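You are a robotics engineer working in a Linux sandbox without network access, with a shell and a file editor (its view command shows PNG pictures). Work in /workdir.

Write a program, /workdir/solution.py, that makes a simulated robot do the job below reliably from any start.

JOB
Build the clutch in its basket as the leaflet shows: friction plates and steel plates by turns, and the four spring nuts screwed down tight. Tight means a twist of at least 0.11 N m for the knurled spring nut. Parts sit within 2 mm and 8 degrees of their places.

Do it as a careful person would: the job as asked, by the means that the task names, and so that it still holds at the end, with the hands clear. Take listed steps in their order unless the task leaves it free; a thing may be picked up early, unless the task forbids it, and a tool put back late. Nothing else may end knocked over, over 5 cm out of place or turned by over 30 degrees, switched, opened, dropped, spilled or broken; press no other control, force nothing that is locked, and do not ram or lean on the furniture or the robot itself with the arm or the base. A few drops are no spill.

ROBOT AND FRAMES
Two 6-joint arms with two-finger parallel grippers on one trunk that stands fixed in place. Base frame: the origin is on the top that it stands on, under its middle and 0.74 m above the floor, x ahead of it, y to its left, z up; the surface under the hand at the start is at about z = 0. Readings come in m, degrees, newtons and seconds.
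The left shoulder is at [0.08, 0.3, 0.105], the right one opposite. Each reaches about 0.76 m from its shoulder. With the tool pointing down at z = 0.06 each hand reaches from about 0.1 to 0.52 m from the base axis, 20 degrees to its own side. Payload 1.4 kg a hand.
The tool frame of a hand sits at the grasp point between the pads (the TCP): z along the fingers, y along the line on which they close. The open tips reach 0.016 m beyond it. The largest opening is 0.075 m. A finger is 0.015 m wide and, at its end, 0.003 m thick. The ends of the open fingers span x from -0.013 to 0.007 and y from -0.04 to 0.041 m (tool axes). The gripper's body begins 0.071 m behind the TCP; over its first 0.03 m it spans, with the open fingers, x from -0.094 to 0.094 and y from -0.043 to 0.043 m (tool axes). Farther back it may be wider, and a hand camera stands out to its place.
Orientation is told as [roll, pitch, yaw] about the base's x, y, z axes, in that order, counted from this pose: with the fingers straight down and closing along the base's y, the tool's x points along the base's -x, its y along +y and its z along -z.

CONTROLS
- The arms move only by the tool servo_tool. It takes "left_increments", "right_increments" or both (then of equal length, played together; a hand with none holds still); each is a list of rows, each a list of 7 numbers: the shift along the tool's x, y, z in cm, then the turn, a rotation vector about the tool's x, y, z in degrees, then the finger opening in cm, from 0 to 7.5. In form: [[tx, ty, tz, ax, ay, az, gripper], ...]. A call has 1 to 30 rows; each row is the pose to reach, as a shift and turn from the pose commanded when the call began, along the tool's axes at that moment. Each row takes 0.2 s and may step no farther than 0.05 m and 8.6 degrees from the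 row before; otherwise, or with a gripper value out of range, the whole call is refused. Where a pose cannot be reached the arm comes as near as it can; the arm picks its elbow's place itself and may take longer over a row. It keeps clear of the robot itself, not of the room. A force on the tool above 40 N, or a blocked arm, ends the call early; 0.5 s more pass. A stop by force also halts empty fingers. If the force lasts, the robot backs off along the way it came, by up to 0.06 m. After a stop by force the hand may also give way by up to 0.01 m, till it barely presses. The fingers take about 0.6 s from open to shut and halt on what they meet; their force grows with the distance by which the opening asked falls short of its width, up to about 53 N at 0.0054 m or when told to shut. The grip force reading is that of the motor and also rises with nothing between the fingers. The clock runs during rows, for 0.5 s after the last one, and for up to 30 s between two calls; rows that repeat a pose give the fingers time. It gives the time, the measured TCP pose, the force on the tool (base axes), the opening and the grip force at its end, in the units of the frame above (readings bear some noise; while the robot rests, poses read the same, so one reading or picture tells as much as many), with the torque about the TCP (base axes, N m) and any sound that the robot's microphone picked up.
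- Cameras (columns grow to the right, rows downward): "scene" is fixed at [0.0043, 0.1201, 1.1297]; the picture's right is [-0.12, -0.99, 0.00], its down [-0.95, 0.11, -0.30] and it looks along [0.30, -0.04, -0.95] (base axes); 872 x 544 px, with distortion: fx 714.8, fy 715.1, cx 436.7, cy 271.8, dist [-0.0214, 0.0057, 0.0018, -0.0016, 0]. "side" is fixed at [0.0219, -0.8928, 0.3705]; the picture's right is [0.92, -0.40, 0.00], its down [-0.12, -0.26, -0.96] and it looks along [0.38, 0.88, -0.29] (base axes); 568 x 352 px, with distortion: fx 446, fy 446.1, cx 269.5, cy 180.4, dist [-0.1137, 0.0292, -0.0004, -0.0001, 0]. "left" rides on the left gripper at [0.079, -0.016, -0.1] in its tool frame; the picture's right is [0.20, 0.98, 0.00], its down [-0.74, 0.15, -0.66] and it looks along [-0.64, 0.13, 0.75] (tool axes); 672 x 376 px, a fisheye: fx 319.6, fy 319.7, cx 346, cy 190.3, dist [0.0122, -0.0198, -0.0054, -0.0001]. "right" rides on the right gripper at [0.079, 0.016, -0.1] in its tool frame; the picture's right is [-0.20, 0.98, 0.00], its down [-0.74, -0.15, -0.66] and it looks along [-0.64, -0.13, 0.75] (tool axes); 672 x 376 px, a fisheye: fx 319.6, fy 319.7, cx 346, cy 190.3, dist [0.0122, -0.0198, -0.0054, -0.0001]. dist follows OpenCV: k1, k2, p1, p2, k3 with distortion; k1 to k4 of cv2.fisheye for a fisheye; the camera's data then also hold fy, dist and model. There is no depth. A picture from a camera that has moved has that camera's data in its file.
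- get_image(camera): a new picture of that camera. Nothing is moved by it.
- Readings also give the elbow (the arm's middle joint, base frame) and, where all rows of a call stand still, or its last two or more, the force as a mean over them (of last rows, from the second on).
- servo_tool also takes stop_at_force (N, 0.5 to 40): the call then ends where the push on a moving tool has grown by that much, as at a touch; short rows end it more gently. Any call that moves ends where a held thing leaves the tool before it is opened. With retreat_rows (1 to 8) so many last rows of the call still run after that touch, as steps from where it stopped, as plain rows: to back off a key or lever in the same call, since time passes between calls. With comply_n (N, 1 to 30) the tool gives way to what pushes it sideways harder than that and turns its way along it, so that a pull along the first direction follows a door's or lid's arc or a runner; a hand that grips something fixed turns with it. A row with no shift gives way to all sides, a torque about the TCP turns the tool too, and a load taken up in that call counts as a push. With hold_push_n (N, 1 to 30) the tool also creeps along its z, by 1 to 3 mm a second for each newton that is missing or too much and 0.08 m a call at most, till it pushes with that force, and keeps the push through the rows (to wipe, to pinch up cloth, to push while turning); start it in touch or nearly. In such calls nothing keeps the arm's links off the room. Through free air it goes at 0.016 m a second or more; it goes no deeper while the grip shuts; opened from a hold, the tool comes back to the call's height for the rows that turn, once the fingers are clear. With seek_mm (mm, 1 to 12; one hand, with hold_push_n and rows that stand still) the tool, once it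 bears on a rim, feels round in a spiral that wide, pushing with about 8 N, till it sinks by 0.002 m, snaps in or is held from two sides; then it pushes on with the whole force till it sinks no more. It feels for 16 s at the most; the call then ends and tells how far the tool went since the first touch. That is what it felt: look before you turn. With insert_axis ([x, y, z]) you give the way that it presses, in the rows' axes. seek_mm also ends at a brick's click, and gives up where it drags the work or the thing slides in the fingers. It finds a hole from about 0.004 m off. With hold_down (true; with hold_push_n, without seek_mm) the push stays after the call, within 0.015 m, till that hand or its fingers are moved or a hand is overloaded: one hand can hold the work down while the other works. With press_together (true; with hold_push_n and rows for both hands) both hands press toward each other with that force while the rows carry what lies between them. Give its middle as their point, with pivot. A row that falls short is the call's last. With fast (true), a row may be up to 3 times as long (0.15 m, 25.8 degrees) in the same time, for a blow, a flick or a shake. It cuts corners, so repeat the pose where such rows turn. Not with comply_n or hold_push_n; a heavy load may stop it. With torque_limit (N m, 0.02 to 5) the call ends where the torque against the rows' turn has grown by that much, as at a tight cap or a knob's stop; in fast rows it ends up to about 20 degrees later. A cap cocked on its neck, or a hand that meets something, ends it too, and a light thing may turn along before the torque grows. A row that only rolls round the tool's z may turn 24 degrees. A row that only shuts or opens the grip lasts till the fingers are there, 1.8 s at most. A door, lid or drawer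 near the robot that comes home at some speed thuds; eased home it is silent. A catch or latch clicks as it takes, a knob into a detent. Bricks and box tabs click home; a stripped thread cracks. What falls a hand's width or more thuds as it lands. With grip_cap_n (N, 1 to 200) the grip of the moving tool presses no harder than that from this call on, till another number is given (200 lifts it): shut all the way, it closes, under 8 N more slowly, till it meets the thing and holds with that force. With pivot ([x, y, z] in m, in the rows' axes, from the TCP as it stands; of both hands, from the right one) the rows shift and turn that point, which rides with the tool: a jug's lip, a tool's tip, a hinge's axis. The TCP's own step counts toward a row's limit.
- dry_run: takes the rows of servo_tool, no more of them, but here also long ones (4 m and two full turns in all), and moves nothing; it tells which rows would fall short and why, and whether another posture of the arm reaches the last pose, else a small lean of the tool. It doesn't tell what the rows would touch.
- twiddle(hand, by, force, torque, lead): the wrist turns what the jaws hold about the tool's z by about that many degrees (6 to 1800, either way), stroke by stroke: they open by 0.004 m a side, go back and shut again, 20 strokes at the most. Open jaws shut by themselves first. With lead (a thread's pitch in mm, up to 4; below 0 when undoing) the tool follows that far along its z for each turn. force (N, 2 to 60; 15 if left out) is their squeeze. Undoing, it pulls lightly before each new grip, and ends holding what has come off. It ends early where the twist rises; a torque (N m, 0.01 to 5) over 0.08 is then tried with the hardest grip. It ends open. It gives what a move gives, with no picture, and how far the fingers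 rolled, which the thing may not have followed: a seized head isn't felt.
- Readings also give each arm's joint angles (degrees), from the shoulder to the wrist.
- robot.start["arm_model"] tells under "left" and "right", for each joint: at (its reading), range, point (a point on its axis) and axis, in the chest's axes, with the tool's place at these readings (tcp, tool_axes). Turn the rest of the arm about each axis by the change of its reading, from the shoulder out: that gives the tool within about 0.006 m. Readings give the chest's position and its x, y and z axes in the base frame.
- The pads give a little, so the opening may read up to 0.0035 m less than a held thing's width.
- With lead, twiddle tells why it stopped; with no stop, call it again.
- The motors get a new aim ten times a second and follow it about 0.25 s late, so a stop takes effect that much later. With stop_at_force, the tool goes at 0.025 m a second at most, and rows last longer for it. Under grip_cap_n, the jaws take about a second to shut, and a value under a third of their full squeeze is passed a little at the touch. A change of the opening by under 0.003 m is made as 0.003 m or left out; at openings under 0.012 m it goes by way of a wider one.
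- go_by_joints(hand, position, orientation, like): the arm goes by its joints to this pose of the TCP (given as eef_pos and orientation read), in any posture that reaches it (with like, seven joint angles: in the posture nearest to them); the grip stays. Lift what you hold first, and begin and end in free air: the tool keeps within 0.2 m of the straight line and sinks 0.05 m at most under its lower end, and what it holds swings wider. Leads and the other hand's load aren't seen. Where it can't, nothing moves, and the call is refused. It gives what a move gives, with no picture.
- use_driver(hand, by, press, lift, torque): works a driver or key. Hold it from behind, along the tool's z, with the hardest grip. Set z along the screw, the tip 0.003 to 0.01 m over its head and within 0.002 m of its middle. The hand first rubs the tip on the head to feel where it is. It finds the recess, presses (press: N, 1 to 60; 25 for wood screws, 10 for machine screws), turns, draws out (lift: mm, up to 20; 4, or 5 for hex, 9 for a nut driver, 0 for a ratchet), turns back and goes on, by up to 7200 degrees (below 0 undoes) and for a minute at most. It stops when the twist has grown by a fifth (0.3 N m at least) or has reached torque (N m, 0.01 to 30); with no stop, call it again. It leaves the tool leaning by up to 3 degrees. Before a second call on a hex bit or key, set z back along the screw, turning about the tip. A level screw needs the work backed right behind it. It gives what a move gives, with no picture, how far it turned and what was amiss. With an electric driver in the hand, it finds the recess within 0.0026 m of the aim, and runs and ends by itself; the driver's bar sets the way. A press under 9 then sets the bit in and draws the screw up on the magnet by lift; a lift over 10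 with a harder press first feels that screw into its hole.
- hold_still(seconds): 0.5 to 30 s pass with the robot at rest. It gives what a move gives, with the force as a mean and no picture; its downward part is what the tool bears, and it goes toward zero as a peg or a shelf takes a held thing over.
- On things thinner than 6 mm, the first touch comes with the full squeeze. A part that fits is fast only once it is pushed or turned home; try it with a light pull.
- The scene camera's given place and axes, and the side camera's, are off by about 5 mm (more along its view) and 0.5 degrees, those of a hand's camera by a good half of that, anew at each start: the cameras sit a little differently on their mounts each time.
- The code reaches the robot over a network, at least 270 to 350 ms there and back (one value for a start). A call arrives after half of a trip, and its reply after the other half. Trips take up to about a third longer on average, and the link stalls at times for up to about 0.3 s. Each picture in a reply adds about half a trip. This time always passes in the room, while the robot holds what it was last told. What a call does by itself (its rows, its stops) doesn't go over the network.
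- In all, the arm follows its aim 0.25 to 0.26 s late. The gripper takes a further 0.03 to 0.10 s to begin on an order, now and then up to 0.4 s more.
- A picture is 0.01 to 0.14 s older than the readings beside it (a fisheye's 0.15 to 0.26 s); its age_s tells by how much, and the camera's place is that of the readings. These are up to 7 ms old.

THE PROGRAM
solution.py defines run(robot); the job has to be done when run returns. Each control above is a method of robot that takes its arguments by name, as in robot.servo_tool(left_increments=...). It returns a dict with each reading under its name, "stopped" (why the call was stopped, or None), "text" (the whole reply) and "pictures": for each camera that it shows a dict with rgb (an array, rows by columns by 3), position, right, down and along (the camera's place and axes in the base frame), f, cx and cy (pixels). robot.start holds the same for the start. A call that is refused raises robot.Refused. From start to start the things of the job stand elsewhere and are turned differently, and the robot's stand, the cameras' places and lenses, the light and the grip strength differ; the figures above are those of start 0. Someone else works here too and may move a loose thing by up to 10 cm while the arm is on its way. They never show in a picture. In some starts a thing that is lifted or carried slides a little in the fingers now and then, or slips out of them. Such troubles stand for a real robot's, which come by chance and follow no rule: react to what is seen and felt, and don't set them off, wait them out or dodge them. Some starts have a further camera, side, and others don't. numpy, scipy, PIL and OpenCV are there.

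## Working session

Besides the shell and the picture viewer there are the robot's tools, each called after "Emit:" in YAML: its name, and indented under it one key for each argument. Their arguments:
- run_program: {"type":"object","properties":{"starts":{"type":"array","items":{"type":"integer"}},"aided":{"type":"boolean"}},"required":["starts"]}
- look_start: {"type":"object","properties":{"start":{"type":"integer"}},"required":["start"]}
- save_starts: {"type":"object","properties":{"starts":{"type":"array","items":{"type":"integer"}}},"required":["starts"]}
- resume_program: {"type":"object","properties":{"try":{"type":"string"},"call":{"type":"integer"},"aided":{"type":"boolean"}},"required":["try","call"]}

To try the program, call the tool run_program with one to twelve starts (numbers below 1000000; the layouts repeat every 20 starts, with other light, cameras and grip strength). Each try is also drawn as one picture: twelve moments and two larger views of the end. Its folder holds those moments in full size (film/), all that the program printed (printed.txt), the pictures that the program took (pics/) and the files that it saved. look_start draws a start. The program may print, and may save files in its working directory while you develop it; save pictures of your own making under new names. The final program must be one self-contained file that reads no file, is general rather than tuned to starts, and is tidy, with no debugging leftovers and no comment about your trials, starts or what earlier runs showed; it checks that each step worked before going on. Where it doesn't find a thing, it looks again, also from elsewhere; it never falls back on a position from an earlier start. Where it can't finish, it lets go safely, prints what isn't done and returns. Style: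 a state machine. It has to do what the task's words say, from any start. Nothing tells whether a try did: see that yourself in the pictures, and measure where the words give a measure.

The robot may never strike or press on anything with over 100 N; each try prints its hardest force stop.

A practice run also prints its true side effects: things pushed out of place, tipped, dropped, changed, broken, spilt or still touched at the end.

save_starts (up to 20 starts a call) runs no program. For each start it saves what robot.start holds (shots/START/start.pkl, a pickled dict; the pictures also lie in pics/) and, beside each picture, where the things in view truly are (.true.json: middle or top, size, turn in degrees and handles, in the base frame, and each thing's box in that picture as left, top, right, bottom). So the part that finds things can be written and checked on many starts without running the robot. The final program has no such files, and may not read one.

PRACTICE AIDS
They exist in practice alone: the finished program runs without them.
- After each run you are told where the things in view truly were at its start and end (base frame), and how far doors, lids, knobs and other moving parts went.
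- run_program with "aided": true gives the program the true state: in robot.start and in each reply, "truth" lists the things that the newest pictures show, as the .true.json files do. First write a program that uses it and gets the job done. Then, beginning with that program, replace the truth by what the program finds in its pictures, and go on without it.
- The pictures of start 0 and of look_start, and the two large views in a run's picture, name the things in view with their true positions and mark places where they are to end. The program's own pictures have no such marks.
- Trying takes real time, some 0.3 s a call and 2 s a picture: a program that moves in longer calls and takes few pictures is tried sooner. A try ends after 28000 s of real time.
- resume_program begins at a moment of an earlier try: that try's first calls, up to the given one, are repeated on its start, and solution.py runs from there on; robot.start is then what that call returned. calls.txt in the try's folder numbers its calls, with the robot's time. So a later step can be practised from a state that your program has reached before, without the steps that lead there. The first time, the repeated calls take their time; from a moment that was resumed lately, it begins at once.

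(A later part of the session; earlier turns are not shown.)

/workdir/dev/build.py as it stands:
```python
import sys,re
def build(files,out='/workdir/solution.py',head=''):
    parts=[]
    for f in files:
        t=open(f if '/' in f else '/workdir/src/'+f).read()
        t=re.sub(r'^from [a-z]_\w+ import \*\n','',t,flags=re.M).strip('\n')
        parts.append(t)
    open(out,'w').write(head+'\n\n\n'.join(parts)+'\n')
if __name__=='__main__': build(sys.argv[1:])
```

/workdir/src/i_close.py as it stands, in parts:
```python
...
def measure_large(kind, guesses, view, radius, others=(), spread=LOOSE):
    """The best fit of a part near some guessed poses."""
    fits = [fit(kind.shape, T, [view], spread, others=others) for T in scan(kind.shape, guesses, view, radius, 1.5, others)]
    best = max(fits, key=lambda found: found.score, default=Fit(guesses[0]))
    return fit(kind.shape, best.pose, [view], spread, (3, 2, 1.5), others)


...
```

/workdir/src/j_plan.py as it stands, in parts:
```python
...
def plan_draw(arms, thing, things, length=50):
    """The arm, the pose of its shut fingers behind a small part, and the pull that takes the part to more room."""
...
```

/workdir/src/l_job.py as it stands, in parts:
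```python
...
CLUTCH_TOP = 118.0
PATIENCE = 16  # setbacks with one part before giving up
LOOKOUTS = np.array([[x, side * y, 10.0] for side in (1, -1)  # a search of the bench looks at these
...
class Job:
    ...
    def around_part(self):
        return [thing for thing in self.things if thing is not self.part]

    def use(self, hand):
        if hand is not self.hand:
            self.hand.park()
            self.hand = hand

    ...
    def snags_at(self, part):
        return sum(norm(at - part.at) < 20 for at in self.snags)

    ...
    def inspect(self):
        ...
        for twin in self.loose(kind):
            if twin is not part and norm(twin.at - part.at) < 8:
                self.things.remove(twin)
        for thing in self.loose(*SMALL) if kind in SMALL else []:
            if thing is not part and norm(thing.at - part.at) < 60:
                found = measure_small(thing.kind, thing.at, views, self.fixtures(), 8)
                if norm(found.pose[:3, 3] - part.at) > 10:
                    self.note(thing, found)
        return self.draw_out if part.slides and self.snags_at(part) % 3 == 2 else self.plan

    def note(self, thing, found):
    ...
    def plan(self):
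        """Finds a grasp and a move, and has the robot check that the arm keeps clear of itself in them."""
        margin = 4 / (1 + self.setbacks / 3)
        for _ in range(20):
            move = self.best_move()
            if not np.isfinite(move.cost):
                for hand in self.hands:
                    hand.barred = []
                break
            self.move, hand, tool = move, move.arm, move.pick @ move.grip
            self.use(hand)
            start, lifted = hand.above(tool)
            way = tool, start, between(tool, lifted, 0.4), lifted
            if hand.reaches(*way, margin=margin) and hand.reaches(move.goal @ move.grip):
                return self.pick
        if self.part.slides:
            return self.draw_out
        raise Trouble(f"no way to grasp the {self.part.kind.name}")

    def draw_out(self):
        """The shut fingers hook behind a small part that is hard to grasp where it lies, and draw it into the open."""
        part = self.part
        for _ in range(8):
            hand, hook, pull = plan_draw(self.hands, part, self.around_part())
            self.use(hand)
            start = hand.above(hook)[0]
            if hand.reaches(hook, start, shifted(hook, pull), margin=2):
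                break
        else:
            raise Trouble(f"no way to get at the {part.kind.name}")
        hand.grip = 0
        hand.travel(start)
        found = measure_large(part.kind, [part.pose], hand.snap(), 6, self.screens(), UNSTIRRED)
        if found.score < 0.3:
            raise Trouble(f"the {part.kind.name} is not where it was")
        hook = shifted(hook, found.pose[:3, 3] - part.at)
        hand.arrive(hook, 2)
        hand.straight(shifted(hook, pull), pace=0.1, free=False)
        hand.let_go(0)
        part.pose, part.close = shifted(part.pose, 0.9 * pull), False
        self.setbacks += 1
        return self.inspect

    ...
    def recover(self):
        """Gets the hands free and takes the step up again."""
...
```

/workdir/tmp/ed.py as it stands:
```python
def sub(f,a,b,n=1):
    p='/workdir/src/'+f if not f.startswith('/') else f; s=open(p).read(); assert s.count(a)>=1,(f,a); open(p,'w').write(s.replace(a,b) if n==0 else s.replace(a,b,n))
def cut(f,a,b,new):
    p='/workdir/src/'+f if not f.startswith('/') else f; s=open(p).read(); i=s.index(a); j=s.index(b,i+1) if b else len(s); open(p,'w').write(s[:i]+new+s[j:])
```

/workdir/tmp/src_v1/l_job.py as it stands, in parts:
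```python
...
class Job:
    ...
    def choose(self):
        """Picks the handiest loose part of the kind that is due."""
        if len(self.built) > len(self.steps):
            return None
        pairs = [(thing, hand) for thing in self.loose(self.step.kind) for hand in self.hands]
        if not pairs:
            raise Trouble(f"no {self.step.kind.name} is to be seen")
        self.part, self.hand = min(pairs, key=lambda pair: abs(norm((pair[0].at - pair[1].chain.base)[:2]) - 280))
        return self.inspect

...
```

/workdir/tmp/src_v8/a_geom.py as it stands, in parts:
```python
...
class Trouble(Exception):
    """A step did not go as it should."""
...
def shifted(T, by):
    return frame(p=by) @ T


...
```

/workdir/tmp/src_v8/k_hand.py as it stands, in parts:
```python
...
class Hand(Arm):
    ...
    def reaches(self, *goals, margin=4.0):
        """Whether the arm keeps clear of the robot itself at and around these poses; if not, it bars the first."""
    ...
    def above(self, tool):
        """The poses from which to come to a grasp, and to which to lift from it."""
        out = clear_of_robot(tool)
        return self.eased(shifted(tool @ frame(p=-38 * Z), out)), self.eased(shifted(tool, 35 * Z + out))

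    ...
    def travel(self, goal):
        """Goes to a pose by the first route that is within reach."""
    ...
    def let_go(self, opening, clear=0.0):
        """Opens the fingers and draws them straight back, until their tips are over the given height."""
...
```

```bash
cd /workdir; sed -n 460,680p src/l_job.py; cat src/head.txt; cat src/j_plan.py; cat tmp/ed.py; cat tmp/x.py
```

```text
            miss = to_twist(inv(self.target @ level(z=over)) @ hand.pose() @ hand.held)
            aside = carry(inv(self.target) @ hand.pose(), foot[None])[0, :2]
            worst = max(norm(aside) / step.tolerance, abs(miss[2]) / 2.5, norm(miss[3:5]) / (2.5 * DEG),
                        abs(miss[5]) / DEG * (kind in LARGE))
            if attempt and worst < 0.8 + 0.2 * attempt:
                return self.lower
            hand.settle(self.target @ level(z=over) @ inv(hand.held), foot, 0.7 * step.tolerance)
        raise Trouble(f"the {kind.name} could not be lined up")

    def lower(self):
        """Lowers the part into its place and lets go."""
        hand, step, kind = self.hand, self.step, self.part.kind
        if self.drop < step.entry - 3.5:
            engaged = max(step.entry - 7, self.drop - 2.5)
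            if not hand.sink(self.target @ level(z=engaged) @ inv(hand.held), step.entry - 2 - engaged):
                raise Trouble(f"the {kind.name} does not go in")
        if kind is NUT:
            return self.catch_thread
        goal = self.target @ level(z=self.drop) @ inv(hand.held)
        if hand.pose()[2, 3] > goal[2, 3] + 1 and not hand.sink(goal, 4):
            if self.drop + hand.pose()[2, 3] - goal[2, 3] > step.entry - min(step.entry / 2, 12):
                raise Trouble(f"the {kind.name} does not go in")
            hand.straight(hand.pose(), free=False)
        self.mind_load()
        return self.release

    def release(self):
        self.hand.let_go(self.move.width + 4, CLUTCH_TOP)
        self.part.pose, self.part.close = self.seat() @ level(z=THREAD * (self.part.kind is NUT)), True
        return self.reach_nut if self.part.kind is NUT else self.check

    def sight_nut(self, slack=1.2):
        """The seat of the nut in the hand's frame, and the nut's height over it."""
        seat, found = self.clutch.find_due(self.hand.snap())
        height = (inv(seat) @ found.pose)[2, 3]
        if found.score < 0.25 or height > THREAD + slack:
            raise Trouble("the nut is not on its stud")
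        return seat, height

    def catch_thread(self):
        """Presses the nut on its stud and gives it a first turn, so that it stays when let go."""
        hand, grip = self.hand, inv(self.hand.held)
        centre = self.target @ level(z=THREAD)
        hand.straight(shifted(centre @ grip, -3 * Z), pace=0.07, free=False)
        self.sight_nut(3)
        room = stroke_room(hand, centre, grip, self.around_part(), 120)[0][0]
        hand.twist(centre @ level(yaw=-np.arange(max(room, 1) + 1) * 5 * DEG), grip, TIGHT[0])
        self.turned = 0.0
        return self.release

    def reach_nut(self):
        """Sets the open fingers round the nut where they can turn it farthest."""
        hand = self.hand
        self.stroke = plan_stroke(hand, self.seat() @ level(z=2), self.around_part())
        if len(self.stroke[1]) < 4:
            raise Trouble("the nut cannot be turned")
        hand.grip, self.stops = NUT_OPENING, 0
        hand.travel(hand.eased(self.seat() @ level(z=THREAD + 20) @ self.stroke[0]))
        return self.screw

    def screw(self):
        """One stroke. The nut also draws the hub round, until the studs are on the base's diagonals."""
        hand, (grip, angles) = self.hand, self.stroke
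        seat, height = self.sight_nut()
        if self.turned > 10 * 360 * DEG or height < 0.5 and self.turned < 2.5 * 360 * DEG:
            self.part.pose = self.seat() @ level(z=height)
            return self.turn_over
        if self.stops > 2:
            self.setbacks += 3
            raise Trouble("the nut does not come down tight")
        hand.arrive(seat @ level(z=height) @ grip, 2.2)
        if not hand.squeeze(2 * NUT.radius):
            raise Trouble("the fingers missed the nut")
        astray = self.clutch.twist * (abs(self.clutch.twist) > 2.5 * DEG and height < THREAD - 1)
        swing = level(yaw=np.linspace(0, -np.clip(2 * astray, -9 * DEG, 9 * DEG), len(angles)))
        seats = seat @ inv(self.step.seat) @ swing @ self.step.seat @ level(z=height)
        reached, stopped = hand.twist(seats @ level(yaw=angles), grip, TIGHT[self.stops > 0])
        self.turned, self.stops = self.turned - angles[reached], self.stops + 1 if stopped else 0
        if self.stops >= 2 and height < 1.5:
            self.tight = True
            hand.let_go(NUT_OPENING, CLUTCH_TOP)
            return self.check
        hand.set_grip(NUT_OPENING, 5)
        hand.go(seats[reached] @ level(yaw=angles[reached::-1]) @ grip)
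        return self.screw

    def check(self):
        """Looks whether the part sits in its place."""
        kind, views, sightings = self.part.kind, [], []
        for least in (0.5, 0.45, 0.4) if kind in LARGE else (0.3,) * 3:
            views.append(self.look(self.seat()[:3, 3], views))
            seat, found = self.clutch.find_due(views[-1])
            miss = to_twist(inv(seat) @ found.pose)
            least = max([least - 0.02 * self.setbacks, 0.3] + [other.score - 0.1 for other in sightings if kind in LARGE])
            if found.score > least and norm(miss[:2]) < 2 and norm(miss[3:5]) < 2.5 * DEG:
                if self.tight if kind is NUT else abs(miss[2]) < 2:
                    self.clutch.add(self.part)
                    self.begin_step()
                    return self.survey if len(self.clutch.parts) < len(STEPS) else self.finish
                if kind is NUT and miss[2] < THREAD + 1.2:
                    self.setbacks += 1
                    self.use(self.move.arm)
                    return self.reach_nut
            sightings.append(Fit(self.seat() @ inv(seat) @ found.pose, found.score))
        if kind in SMALL:
            sightings.append(measure_small(kind, self.seat()[:3, 3], views, self.fixtures(), 60))
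        self.astray = max(sightings, key=lambda found: found.score)
        return self.mend

    # ------------------------------------------------------------ troubles and the end

    def mend(self):
        """A plate that hangs is pressed home; any other part that has gone astray is taken again."""
        self.setbacks += 1
        if self.astray.score < 0.3:
            self.snags.append(self.clutch.basket.at)
            return self.track
        self.part.pose, self.part.close, self.tight = self.astray.pose, True, False
        off = self.part.at - self.seat()[:3, 3]
        return self.press if self.part.kind in PLATES and norm(off[:2]) < 6 and self.setbacks % 4 else self.plan

    def turn_over(self):
        """A nut that slides on its stud without taking the thread is taken off, to go on by its other end."""
        self.hand.let_go(NUT_OPENING, CLUTCH_TOP)
        self.part.pose, self.part.sided = self.part.pose @ FLIP, True
        self.setbacks += 1
        return self.plan

    def press(self):
        """The shut fingers bear on a plate's highest side, draw it toward its place and push it down."""
        plate, kind = self.part, self.part.kind
        spots = level(yaw=np.arange(0, 360, 10) * DEG) @ level(47.8, 0, kind.hull[:, 2].max())
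        fingers = [level(yaw=side * np.pi / 2) @ frame(about(Y, lean * DEG) @ DOWN) @ frame(p=-TIP * Z)
                   for side in (1, -1) for lean in (-15, 0, 15)]

        def tools(pose):
            tips = pose @ spots
            return level(*tips[:, :3, 3].T, yaw_of(tips))[:, None] @ fingers

        heights, poses = (plate.pose @ spots)[:, 2, 3], tools(plate.pose)
        costs = crowding(self.around_part(), shifted(poses, -3 * Z).reshape(-1, 4, 4), (0,), -1, 3).reshape(poses.shape[:2])
        costs = np.array([0.3 * costs + awkwardness(hand, poses, 30) + (heights.max() - heights)[:, None] for hand in self.hands])
        if not np.isfinite(costs.min()):
            return self.plan
        arm, spot, finger = np.unravel_index(costs.argmin(), costs.shape)
        self.use(self.hands[arm])
        hand = self.hand
        hand.grip = 0
        hand.travel(shifted(poses[spot, finger], 25 * Z))
        offset = self.clutch.register(hand.snap(), [(kind.shape, plate.pose)])
        pose, seat = offset @ plate.pose, offset @ self.seat()
        home = seat @ level(yaw=yaw_of(inv(seat) @ pose) - wrap(yaw_of(inv(seat) @ pose), kind.period)) @ spots[spot]
        draw = (1.5 * (home - pose @ spots[spot])[:3, 3] + 2.5 * home[:3, 0]) * [1, 1, 0]
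        touch = shifted(tools(pose)[spot, finger], -0.4 * draw)
        hand.arrive(shifted(touch, 4 * Z))
        hand.go(shifted(touch, [-3 * Z, draw - 4 * Z, draw - 8 * Z]), pace=0.05, free=False)
        hand.circle(shifted(touch, 0.7 * draw - 9 * Z), 2.5)
        hand.let_go(0, CLUTCH_TOP)
        return self.check

    def free_hands(self):
        """Lets go of whatever is not safely held or does not come away, and lifts the hands clear."""
        self.retries += 1
        for hand in self.hands:
            if hand.load and hand.holds(self.move.width) and self.retries < 6 and hand.carried(self.move.pick) > 14:
                if hand.pose()[2, 3] < 35 or self.over_clutch(hand.pose()[:3, 3]):
                    hand.straight(hand.above(hand.pose())[1], pace=0.25)
            elif not hand.parked and hand.command is not None:
                hand.let_go(hand.grip or hand.width + 6, CLUTCH_TOP)
            if not hand.sure:
                hand.rejoin()

    def recover(self):
        """Gets the hands free and takes the step up again."""
        self.free_hands()
        if not self.calibrated:
            self.change_bays()
            return self.set_out
        if self.hand.load:
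            if self.retries < 3:
                self.hand.travel(self.lifted)
                return self.study_load
            self.put_down(self.move.pick)
        if self.part is None:
            return self.survey
        if self.move and self.over_clutch(self.part.at):
            self.part.pose, self.part.close = self.seat(), True
            return self.check
        self.snags.insert(0, self.part.at)
        self.part.close = False
        return self.track if self.part.handled else self.survey

    def give_up(self):
        """Puts back what is held, takes the hands away and tells what is left."""
        done = len(self.clutch.parts) if self.clutch else 0
        print("Not done:", ", ".join(step.kind.name for step in STEPS[done:]))
        self.free_hands()
        if self.hand.load:
            self.put_down(self.move.pick)
        for hand in self.hands:
            hand.park()

    def finish(self):
        for hand in self.hands:
            hand.park()
        print("The clutch is built and its four nuts are tight.")


def run(robot):
    job = Job(robot)
    job.run(job.set_out)
"""Builds the clutch in its basket, in the leaflet's order: spacer, hub, four friction plates and three steel
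plates by turns, pressure plate, bearing, pin, four springs, and four nuts screwed down to a torque.

The scene camera finds the things, and the hands' cameras measure them by fitting models of their edges.
Job is the state machine. After set_out and calibrate, each part goes through

    survey -> choose -> inspect -> plan -> pick -> study_load -> align -> lower -> release -> check

and a nut also through catch_thread, reach_nut and screw. A part that is not found leads to search, one that
has slipped out of the fingers to track, one that lies badly to set_aside or turn_over, one that does not sit
right to mend or press, and any other trouble to recover.
The job ends in finish, or in give_up when one part has had too many setbacks.
"""

from i_learn import *


# ---------------------------------------------------------------- choosing a grasp

NUT_OPENING = 26.5
HEADINGS = level(yaw=np.arange(0, 360, 15) * DEG)


def side_grips(kind, width, low, high, tilts, places=(level(),), step=2.0, extra=0.0):
    """Ways to pinch a part across the y axis of each place, on the line from low to high along its z.

    Each is the tool's pose in the part's frame, the part's width there, and a cost.
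    """
    grips, line = [], np.linspace(low, high, 17)[:, None] * Z
    offsets = np.stack(np.meshgrid(np.arange(-4, 5, 2), 0, np.arange(TIP - 13.5, TIP + 7, step)), -1).reshape(-1, 3)
    fingers = np.vstack([hand_points(width)[0], hand_points(width + 6)[0]])
    for tilt in tilts:
        tools = frame(about(Y, tilt * DEG) @ DOWN, Z * (low + high) / 2) @ frame(p=-offsets)
        x, _, z = np.moveaxis(carry(inv(tools), line), -1, 0)
        inside = np.minimum.reduce([TIP + 1 - z, FINGER_BACK - x, 0.72 * (x - np.interp(-z, -FINGER[:, 0], FINGER[:, 1]))])
        hold = np.clip(inside / 3.5, 0, 1).mean(1) * (high - low) / min(high - low, 10)
        costs = 2.5 * np.maximum(1 - hold, 0) + 0.02 * np.abs(offsets[:, 0]) + 0.01 * np.abs(offsets[:, 2] - 9) + extra
        for place in places:
            good = (hold > 0.33) & (kind.shape.distance(carry(place @ tools, fingers)).min(1) > -0.9)
            grips += [(place @ tool, width, cost) for tool, cost in zip(tools[good], costs[good])]
    return grips


def upright_grips(kind, width, low, high, places, step, usual, extra=0.0):
    """Grips from above, up to the usual tilt, and dearer ones beyond it for a part that has fallen askew."""
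    most = 80 if kind is HUB else 40
    return [grip for tilt in range(-most, most + 1, 10)
            for grip in side_grips(kind, width, low, high, [tilt], places, step, extra + 1.5 * (abs(tilt) > usual))]


def rim_grips(kind, inner, outer, thick, turn, extra=0.0):
    places = [level(yaw=turn * DEG) @ level((inner + outer) / 2, yaw=side * np.pi / 2) for side in (1, -1)]
    return [grip for grip in upright_grips(kind, outer - inner, 0, thick, places, 1.0, 20, extra)
            if carry(grip[0], Z[None] * TIP)[0, 2] > -4.5]


def round_grips(kind, low, high, step=2.0, sweep=90):
    return side_grips(kind, 2 * kind.radius, low, high, np.arange(-sweep, sweep + 1, 5 * step), step=step)


def end_grips(kind, reach):
    low, high = kind.hull[:, 2].min(), kind.hull[:, 2].max()
    across = frame(np.array([Y, Z, X]).T)
    return side_grips(kind, high - low, -reach, reach, [0], level(z=(low + high) / 2) @ [across, FLIP @ across], extra=0.5)


def all_grips():
    return {
        SPACER: round_grips(SPACER, -4, 4, 1.0),
        HUB: upright_grips(HUB, 68, 38, 56, [level(yaw=45 * DEG)], 4.0, 30),
        FRICTION: rim_grips(FRICTION, 41.9, 60, 3, 0) + rim_grips(FRICTION, 41.9, 53.3, 3, 30, 0.5),
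        STEEL: rim_grips(STEEL, 38.35, 53, 2, 0),
        PRESSURE: upright_grips(PRESSURE, 35.2, 10, 24, level(yaw=np.arange(0, 90, 15) * DEG), 3.0, 30),
        BEARING: round_grips(BEARING, -6, 6),
        PIN: round_grips(PIN, 0, 11, sweep=180) + end_grips(PIN, 2),
        SPRING: round_grips(SPRING, -10, 10) + end_grips(SPRING, 7),
        NUT: round_grips(NUT, -6, 6, sweep=180) + end_grips(NUT, 8.8)}


def turns_of(kind):
    return level(yaw=np.arange(0, 2 * np.pi - 0.01, kind.period)) if kind.period else HEADINGS


def hand_cloud(*widths):
    """Points on the hand's body and on its fingers at these openings, and the further room that each point needs."""
    body = hand_points(0)[1]
    points = np.vstack([body] + [hand_points(width)[0] for width in widths])
    return points, 6.0 * (np.arange(len(points)) < len(body))


def awkwardness(arm, tools, steepest):
    """The cost of poses for their lean and for the arm's posture; infinite where it cannot take them."""
    lean = np.arccos(np.clip(-tools[..., 2, 2], -1, 1)) / DEG
    costs = np.full(lean.shape, np.inf)
    tried = lean < steepest
    if tried.any():
        poses = tools[tried]
        camera = (poses @ arm.mount)[:, :3, 3]
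        wrist = poses[:, :3, 3] - poses[:, :3, :3] @ arm.chain.hand
        eye_out, wrist_out = norm((np.array([camera, wrist]) - arm.chain.base)[..., :2])
        room = np.minimum(eye_out - np.interp(camera[:, 2], [100, 160], [165, 125]), wrist_out - 135)
        cramp = np.where((eye_out > 70) & (wrist_out > 85), np.maximum(25 - room, 0) / 50 + np.maximum(-room, 0) / 50, np.inf)
        costs[tried] = (lean[tried] / 38) ** 2 + arm.strain(poses) + cramp
    return costs


def crowding(things, tools, widths, least, ample):
    """The cost of poses for what is near the hand; infinite where less than the least room is left."""
    points, slack = hand_cloud(*widths)
    room = gaps(things, carry(tools, points) + 1.5 * Z, ample, slack)
    return np.where(room.min(0) > least, (((ample - room) / (ample - least)) ** 2).sum(0), np.inf)


class Move:
    """A part's way in one grasp: pick and goal are its poses, grip is the tool's pose in its frame."""

    def __init__(self, cost, arm=None, pick=None, grip=None, width=None, gap=None, goal=None):
        self.cost, self.arm, self.pick, self.grip, self.width, self.gap, self.goal = cost, arm, pick, grip, width, gap, goal


def plan_move(arms, thing, grips, things, goals, goal_costs, hover, steepest, banned=(), swing=0.0):
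    """The cheapest grasp that suits both where the part is and one of its goal poses, with room to swing it there."""
    picks = thing.pose @ turns_of(thing.kind)
    if thing.kind in SMALL and not thing.sided:
        picks = np.concatenate([picks, picks @ FLIP])
    tools, widths, own = map(np.array, zip(*grips))
    room = (1.8, 5.0) if thing.kind in PLATES else (0.6, 2.5)
    options = []
    for arm in arms:
        taking = awkwardness(arm, picks @ tools[:, None], 50) + own[:, None]
        grip, pick = np.nonzero(np.isfinite(taking))
        if len(grip):
            taking[grip, pick] += 2 * crowding(things, picks[pick] @ tools[grip], (), 0, 10)
        for tool in banned:
            apart = to_twist(inv(tool) @ picks @ tools[:, None])
            taking += 1.5 * ((norm(apart[..., :3]) < 15) & (norm(apart[..., 3:]) < 25 * DEG))
        usable = np.isfinite(taking).any(1)
        giving = awkwardness(arm, goals @ tools[usable, None], steepest) + goal_costs
        options += [(take.min() + give.min(), arm, k, take, give)
                    for k, take, give in zip(np.flatnonzero(usable), taking[usable], giving)]
    best = Move(np.inf)
    for bound, arm, k, take, give in sorted(options, key=lambda option: option[0]):
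        if bound >= best.cost:
            break
        choices = []
        for gap, extra in ((min(6, (OPEN - widths[k]) / 2), 0), (3, 0.6)):
            tried = np.flatnonzero(take + give.min() + extra < best.cost)
            if len(tried):
                openings = widths[k] + 2 * gap, widths[k]
                costs = take[tried] + extra + 2.8 * crowding(things, picks[tried] @ tools[k], openings, 0, 4.5)
                choices.append((costs.min(), gap, tried[costs.argmin()]))
        cost, gap, pick = min(choices)
        tried = np.flatnonzero(give + cost < best.cost)
        if len(tried):
            placed = goals[tried] @ tools[k]
            raised = shifted(placed, np.maximum(hover - goals[tried, 2, 3], 0)[:, None] * Z)
            costs = cost + give[tried] + arm.strain(raised) + crowding(things, placed, (widths[k] + 4, widths[k]), *room)
            costs += np.minimum(arm.strain(goals[tried] @ level(yaw=-swing) @ tools[k]), 2) * (swing > 0)
            if costs.min() < best.cost:
                best = Move(costs.min(), arm, picks[pick], tools[k], widths[k], gap, goals[tried[costs.argmin()]])
    return best


def plan_draw(arms, thing, things, length=50):
    """The arm, the pose of its shut fingers behind a small part, and the pull that takes the part to more room."""
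    ways = level(*thing.at[:2], 2.5) @ HEADINGS
    pulls = length * ways[:, :3, 0]
    swept = carry(thing.pose, thing.kind.hull) + 3 * Z + pulls[:, None, None] * np.linspace(0.2, 1.1, 10)[:, None, None]
    free = gaps(things, swept.reshape(len(ways), -1, 3), 5).min(0) > 0
    room = gaps(things, (thing.at + pulls + 70 * Z)[:, None], 120)[1:].min(0, initial=120)
    turns = [about(X, sway * DEG) @ about(Y, lean * DEG) @ about(Z, side * np.pi / 2) @ DOWN
             for sway in range(-30, 31, 10) for lean in (-15, 0, 20, 38) for side in (1, -1)]
    hooks = ways[:, None] @ frame(np.array(turns), -X * (thing.kind.size + 8)) @ frame(p=-TIP * Z)
    tools = np.array([hooks, shifted(hooks, pulls[:, None])])
    costs = sum(crowding(near, poses.reshape(-1, 4, 4), (0,), -1, 4) for near, poses in zip((things + [thing], things), tools))
    costs = costs.reshape(hooks.shape[:2]) + np.where(free, np.abs(thing.at[0] + pulls[:, 0] - 300) - room, np.inf)[:, None] / 30
    costs = np.array([costs + awkwardness(arm, tools, 48).sum(0) for arm in arms])
    if not np.isfinite(costs.min()):
        raise Trouble(f"no way to get at the {thing.kind.name}")
    arm, way, turn = np.unravel_index(costs.argmin(), costs.shape)
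    return arms[arm], hooks[way, turn], pulls[way]


def stroke_room(arm, centre, grip, things, sweep=150):
    """For each turn of a nut's pose in steps of 5 degrees clockwise, how many more steps the hand can give it."""
    tools = centre @ level(yaw=-np.arange(0, 360, 5) * DEG) @ grip
    costs = awkwardness(arm, tools, 50)
    free = (costs < 1.4) & np.isfinite(crowding(things, tools, (NUT_OPENING,), -0.5, 1))
    ahead = (np.arange(72)[:, None] + np.arange(sweep // 5 + 1)) % 72
    return np.cumprod(free[ahead], 1).sum(1) - 1, costs[ahead]


def plan_stroke(arm, centre, things):
    """The grip on a nut from which the hand can turn it farthest, and the angles of that stroke."""
    options = []
    for tilt in (0, -10, 10, -20, 20):
        grip = frame(about(Y, tilt * DEG) @ DOWN) @ frame(p=[0, 0, 3.5 - TIP])
        room, costs = stroke_room(arm, centre, grip, things)
        first = np.argmax(room - np.minimum(costs, 1).mean(1))
        options.append((room[first] - 0.4 * abs(tilt), level(yaw=-5 * first * DEG) @ grip, room[first]))
    _, grip, room = max(options, key=lambda option: option[0])
    return grip, -np.arange(room + 1) * 5 * DEG
def sub(f,a,b,n=1):
    p='/workdir/src/'+f if not f.startswith('/') else f; s=open(p).read(); assert s.count(a)>=1,(f,a); open(p,'w').write(s.replace(a,b) if n==0 else s.replace(a,b,n))
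def cut(f,a,b,new):
    p='/workdir/src/'+f if not f.startswith('/') else f; s=open(p).read(); i=s.index(a); j=s.index(b,i+1) if b else len(s); open(p,'w').write(s[:i]+new+s[j:])
def experiment(job):
    r=NOW['robot']; a=r.hold_still(seconds=.5)
    for h in job.hands: h.read(a); h.rejoin(); h.parked=True
    say('nooks',np.array(job.nooks()),job.of_kind(LEAFLET)[0].pose)
    job.run(job.survey)
```

```bash
cd /workdir; grep -n "slides" -A4 src/g_world.py; grep -n "def reaches" -A32 src/*.py; grep -n "barred" src/*.py; cat tmp/dr.py
```

```text
53:    def slides(self):
54-        """Whether it is a small part on the bare bench."""
55-        return self.kind in SMALL and carry(self.pose, self.kind.hull)[:, 2].min() < 5
56-
57-    def distance(self, points):
src/k_hand.py:70:    def reaches(self, *goals, margin=4.0):
src/k_hand.py-71-        """Whether the arm keeps clear of the robot itself at and around these poses; if not, it bars the first."""
src/k_hand.py-72-        jitter = np.r_[np.c_[around(margin, 0, 4), np.zeros(4)], [0 * Z, -1.5 * margin * Z]]
src/k_hand.py-73-        for goal in goals:
src/k_hand.py-74-            ahead = self.eased(shifted(goal, 8 * clear_of_robot(goal) + 40 * Z))
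src/k_hand.py-75-            way = np.r_[np.linspace(self.q, self.joints(ahead), 14)[1:], np.linspace(*self.joints(np.array([ahead, goal])), 6)]
src/k_hand.py-76-            if self.falls_short(np.concatenate([self.pose(way), shifted(goal, jitter)]))[-7:].any():
src/k_hand.py-77-                self.barred.append(self.joints(goals[0]))
src/k_hand.py-78-                return False
src/k_hand.py-79-        return True
src/k_hand.py-80-
src/k_hand.py-81-    def above(self, tool):
src/k_hand.py-82-        """The poses from which to come to a grasp, and to which to lift from it."""
src/k_hand.py-83-        out = clear_of_robot(tool)
src/k_hand.py-84-        return self.eased(shifted(tool @ frame(p=-38 * Z), out)), self.eased(shifted(tool, 35 * Z + out))
src/k_hand.py-85-
src/k_hand.py-86-    def route(self, goal, berth):
src/k_hand.py-87-        """An arc to a pose over whatever is in between, that keeps this far from the arm's foot where it can."""
src/k_hand.py-88-        way = to_twist(inv(self.pose()) @ goal)
src/k_hand.py-89-        count = 4 + int(max(norm(way[:3]) / 15, norm(way[3:]) / (7 * DEG)))
src/k_hand.py-90-        path = self.pose(np.linspace(self.q, self.joints(goal), count))
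src/k_hand.py-91-        out = (path[:, :3, 3] - self.chain.base) * [1, 1, 0]
src/k_hand.py-92-        slope = (berth - 150) / 8 * np.minimum(np.arange(count), np.arange(count)[::-1])
src/k_hand.py-93-        path = shifted(path, unit(out) * np.clip(berth - norm(out), 0, slope)[:, None])
src/k_hand.py-94-        path[:, 0, 3] += np.clip(berth - 40 - path[:, 0, 3], 0, slope) * (np.abs(path[:, 1, 3]) < 300) * (berth > 220)
src/k_hand.py-95-        lifts = np.arange(0, 190, 10.0)
src/k_hand.py-96-        raised = self.eased(shifted(path[:, None], lifts[:, None] * Z))
src/k_hand.py-97-        room = gaps(self.obstacles(), carry(raised, self.cloud()), self.margin + 6 * bool(self.load)).min(0)
src/k_hand.py-98-        heights = path[:, 2, 3] + lifts[room.argmax(1)]
src/k_hand.py-99-        heights = np.maximum.reduce([heights, np.r_[heights[1:], 0], np.r_[0, heights[:-1]]])
src/k_hand.py-100-        for _ in range(count * count):
src/k_hand.py-101-            heights[1:-1] = np.maximum(heights[1:-1], (heights[2:] + heights[:-2]) / 2)
src/k_hand.py-102-        path[:, 2, 3] = heights
src/e_arm.py:26:        self.barred = []  # postures in which the arm would meet the robot itself
src/e_arm.py:63:        """What it costs to come near the joints' ends or a barred posture; infinite beyond them."""
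src/e_arm.py:66:        for posture in self.barred:
src/k_hand.py:42:                    self.barred.append(self.q)
src/k_hand.py:77:                self.barred.append(self.joints(goals[0]))
src/k_hand.py:112:            self.barred.append(self.joints(goal))
src/l_job.py:326:                    hand.barred = []
from lib9 import *
import time
def show(job,tag):
    p=job.part; t0=time.time()
    for h in job.hands: h.barred=[]
    try: h,hook,pull=S.plan_draw(job.hands,p,job.around_part()); print(tag,p.kind.name,p.at.round(),'tilt %.0f'%(S.tilt_of(p.pose)/S.DEG),h.side,'lean %.0f'%S._lean(hook),'z',hook[:3,2].round(2),'pull',pull.round(),'%.1fs'%(time.time()-t0))
    except S.Trouble as e: print(tag,p.kind.name,p.at.round(),e)
for a in sys.argv[1:]:
    T=trace('/workdir/runs/'+a)
    for s in T['states']:
        if s[1]=='plan':
            job=S.decode(zlib.decompress(s[3]),None)
            if job.part.slides: show(job,'%s:%d'%(a,s[0]))
```

```bash
cd /workdir; cat > tmp/p.py <<'EOF'
from ed import *
sub('l_job.py','''        return self.draw_out if part.slides and self.snags_at(part) % 3 == 2 else self.plan
''','''        return self.plan
''')
sub('l_job.py','''        margin = 4 / (1 + self.setbacks / 3)
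''','''        if self.snags_at(self.part) % 3 == 2 and self.find_hook():
            return self.draw_out
        margin = 4 / (1 + self.setbacks / 3)
''')
cut('l_job.py','''        if self.part.slides:
            return self.draw_out
''','''        hand.grip = 0
        hand.travel(start)
''','''        if self.find_hook():
            return self.draw_out
        raise Trouble(f"no way to grasp the {self.part.kind.name}")

    def find_hook(self):
        """Whether the shut fingers of one hand can get behind the part and slide it over the bench."""
        for _ in range(8 if self.part.slides else 0):
            draw = plan_draw(self.hands, self.part, self.around_part())
            if not draw:
                break
            hand, hook, pull = draw
            self.use(hand)
            if hand.reaches(hook, hand.above(hook)[0], shifted(hook, pull), margin=2):
                self.draw = hook, pull
                return True
        return False

    def draw_out(self):
        """Draws a small part that is hard to grasp where it lies into the open."""
        hand, part, (hook, pull) = self.hand, self.part, self.draw
''')
sub('l_job.py','''        hand.travel(start)
        found = measure_large(part.kind, [part.pose]''','''        hand.travel(hand.above(hook)[0])
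        found = measure_large(part.kind, [part.pose]''')
sub('l_job.py','PATIENCE = 16','PATIENCE = 24')
sub('j_plan.py','''        raise Trouble(f"no way to get at the {thing.kind.name}")
''','''        return None
''')
sub('j_plan.py','''"""The arm, the pose of its shut fingers behind a small part, and the pull that takes the part to more room."""''','''"""The arm, the pose of its shut fingers behind a small part, and the pull that gives the part more room; or None."""''')
sub('head.txt','''has slipped out of the fingers to track, one that lies badly to set_aside or turn_over, one that does not sit
right to mend or press, and any other trouble to recover.''','''has slipped out of the fingers to track, one that lies badly to draw_out, set_aside or turn_over, one that does
not sit right to mend or press, and any other trouble to recover.''')
EOF
cd tmp; python3 p.py; cd ..; sed -n 315,372p src/l_job.py; python3 dev/mk.py final; python3 tmp/lint.py; python3 dev/mk.py stop=2 resume=044_start302:91 state=choose exp=tmp/x.py
```

```text
                self.final = move.cost <= aside.cost
                return move if self.final else aside
        return move

    def plan(self):
        """Finds a grasp and a move, and has the robot check that the arm keeps clear of itself in them."""
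        if self.snags_at(self.part) % 3 == 2 and self.find_hook():
            return self.draw_out
        margin = 4 / (1 + self.setbacks / 3)
        for _ in range(20):
            move = self.best_move()
            if not np.isfinite(move.cost):
                for hand in self.hands:
                    hand.barred = []
                break
            self.move, hand, tool = move, move.arm, move.pick @ move.grip
            self.use(hand)
            start, lifted = hand.above(tool)
            way = tool, start, between(tool, lifted, 0.4), lifted
            if hand.reaches(*way, margin=margin) and hand.reaches(move.goal @ move.grip):
                return self.pick
        if self.find_hook():
            return self.draw_out
        raise Trouble(f"no way to grasp the {self.part.kind.name}")

    def find_hook(self):
        """Whether the shut fingers of one hand can get behind the part and slide it over the bench."""
        for _ in range(8 if self.part.slides else 0):
            draw = plan_draw(self.hands, self.part, self.around_part())
            if not draw:
                break
            hand, hook, pull = draw
            self.use(hand)
            if hand.reaches(hook, hand.above(hook)[0], shifted(hook, pull), margin=2):
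                self.draw = hook, pull
                return True
        return False

    def draw_out(self):
        """Draws a small part that is hard to grasp where it lies into the open."""
        hand, part, (hook, pull) = self.hand, self.part, self.draw
        hand.grip = 0
        hand.travel(hand.above(hook)[0])
        found = measure_large(part.kind, [part.pose], hand.snap(), 6, self.screens(), UNSTIRRED)
        if found.score < 0.3:
            raise Trouble(f"the {part.kind.name} is not where it was")
        hook = shifted(hook, found.pose[:3, 3] - part.at)
        hand.arrive(hook, 2)
        hand.straight(shifted(hook, pull), pace=0.1, free=False)
        hand.let_go(0)
        part.pose, part.close = shifted(part.pose, 0.9 * pull), False
        self.setbacks += 1
        return self.inspect

    def pick(self):
        """Looks once more from just above the part, takes it and lifts it."""
        hand, move, part, kind = self.hand, self.move, self.part, self.part.kind
        hand.grip = min(OPEN, move.width + 2 * move.gap)
attrs never read set()
undefined set()
imports [(15, 'import re'), (17, 'import cv2'), (18, 'import numpy as np'), (19, 'from scipy.spatial.transform import Rotation as Rot')]
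lines 2589 long []
['            print(f"{state.__name__}: {trouble}")', '            print(f"inspect: no {kind.name} at {part.at.round()}")', '        print("Not done:", ", ".join(step.kind.name for step in STEPS[done:]))', '        print("The clutch is built and its four nuts are tight.")']
resume at (91, 'choose', 1)
['align', 'begin_search', 'calibrate', 'catch_thread', 'check', 'choose', 'draw_out', 'finish', 'inspect', 'lower', 'mend', 'pick', 'plan', 'press', 'reach_nut', 'recover', 'release', 'screw', 'search', 'set_aside', 'set_out', 'study_load', 'survey', 'track', 'turn_over']
```

```bash
cd /workdir; cat > tmp/p.py <<'EOF'
from ed import *
sub('l_job.py','''        hand.let_go(0)
        part.pose, part.close = shifted(part.pose, 0.9 * pull), False
''','''        hand.let_go(0)
        self.snags.append(part.at)
        part.pose, part.close = shifted(part.pose, 0.9 * pull), False
''')
EOF
cd tmp; python3 p.py; cd ..; python3 dev/mk.py stop=2 resume=044_start302:91 state=choose exp=tmp/x.py
```

```text
resume at (91, 'choose', 1)
['align', 'begin_search', 'calibrate', 'catch_thread', 'check', 'choose', 'draw_out', 'finish', 'inspect', 'lower', 'mend', 'pick', 'plan', 'press', 'reach_nut', 'recover', 'release', 'screw', 'search', 'set_aside', 'set_out', 'study_load', 'survey', 'track', 'turn_over']
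```

Emit:
resume_program:
  try: "043_start302"
  call: 149

```text
start 302: the program ran to its end; ended at 474 s after 113 calls; force stops 0; side effects: none; picture: runs/048_start302/film.png
truly, at the start (base frame, m): clutch basket middle [0.265, 0.072, 0.035], turned -3.0 degrees; hub spacer middle [0.596, 0.368, 0.004], turned 179.0 degrees; clutch hub middle [0.47, 0.06, 0.032], turned -90.0 degrees; friction plate middle [0.279, 0.438, 0.019], turned -90.0 degrees; steel plate middle [0.282, -0.196, 0.018], turned -96.0 degrees; friction plate middle [0.278, 0.294, 0.019], turned -90.0 degrees; steel plate middle [0.268, -0.339, 0.018], turned -96.0 degrees; friction plate middle [0.423, 0.437, 0.019], turned -90.0 degrees; steel plate middle [0.425, -0.21, 0.018], turned -96.0 degrees; friction plate middle [0.422, 0.293, 0.019], turned -90.0 degrees; red pressure plate middle [0.475, -0.386, 0.022], turned 102.0 degrees; lifter bearing middle [0.487, -0.031, 0.006], turned -159.0 degrees; lifter pin middle [0.473, 0.141, 0.013], turned -136.0 degrees; clutch spring middle [0.151, 0.147, 0.011], turned 110.0 degrees; clutch spring middle [0.281, 0.196, 0.02], turned -90.0 degrees; clutch spring middle [0.327, 0.195, 0.02], turned -90.0 degrees
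truly, at the end (base frame, m): clutch basket middle [0.265, 0.072, 0.035], turned -3.0 degrees; hub spacer middle [0.264, 0.073, 0.036], turned 103.0 degrees; clutch hub middle [0.47, 0.06, 0.032], turned -90.0 degrees; friction plate middle [0.279, 0.438, 0.019], turned -90.0 degrees; steel plate middle [0.282, -0.196, 0.018], turned -96.0 degrees; friction plate middle [0.278, 0.294, 0.019], turned -90.0 degrees; steel plate middle [0.268, -0.339, 0.018], turned -96.0 degrees; friction plate middle [0.423, 0.437, 0.019], turned -90.0 degrees; steel plate middle [0.425, -0.21, 0.018], turned -96.0 degrees; friction plate middle [0.422, 0.293, 0.019], turned -90.0 degrees; red pressure plate middle [0.475, -0.386, 0.022], turned 102.0 degrees; lifter bearing middle [0.487, -0.031, 0.006], turned -159.0 degrees; lifter pin middle [0.473, 0.141, 0.013], turned -136.0 degrees; clutch spring middle [0.151, 0.147, 0.011], turned 110.0 degrees; clutch spring middle [0.281, 0.196, 0.02], turned -90.0 degrees; clutch spring middle [0.327, 0.195, 0.02], turned -90.0 degrees
t 474 cpu 13
```

```bash
cd /workdir; cat runs/048_start302/printed.txt | tail -30; grep -v "^ " runs/048_start302/trace.txt | head -60 | cut -c1-160; rm -rf tmp/src_v9; cp -r src tmp/src_v9; python3 dev/mk.py final; python3 tmp/lint.py; cp solution.py tmp/final_v9.py
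```

```text
t 474 cpu 13
nooks [[ 254.8   73.5   70. ]
94 t275 survey 
95 t275 choose spacer #1
95 t275 begin_search 
95 t275 survey 
100 t283 choose spacer #1
100 t283 search 
104 t290 choose spacer #1
104 t290 search 
108 t294 choose spacer #1
108 t294 search 
118 t312 choose spacer #1
118 t312 search 
130 t336 choose spacer #1
130 t336 inspect 
138 t349 plan 
141 t349 draw_out 
151 t379 inspect 
161 t393 plan 
166 t393 pick 
180 t425 study_load 
181 t425 align 
188 t440 lower 
192 t452 release 
195 t459 check 
199 t463 survey 
204 t474 choose hub #2
attrs never read set()
undefined set()
imports [(15, 'import re'), (17, 'import cv2'), (18, 'import numpy as np'), (19, 'from scipy.spatial.transform import Rotation as Rot')]
lines 2590 long []
['            print(f"{state.__name__}: {trouble}")', '            print(f"inspect: no {kind.name} at {part.at.round()}")', '        print("Not done:", ", ".join(step.kind.name for step in STEPS[done:]))', '        print("The clutch is built and its four nuts are tight.")']
```

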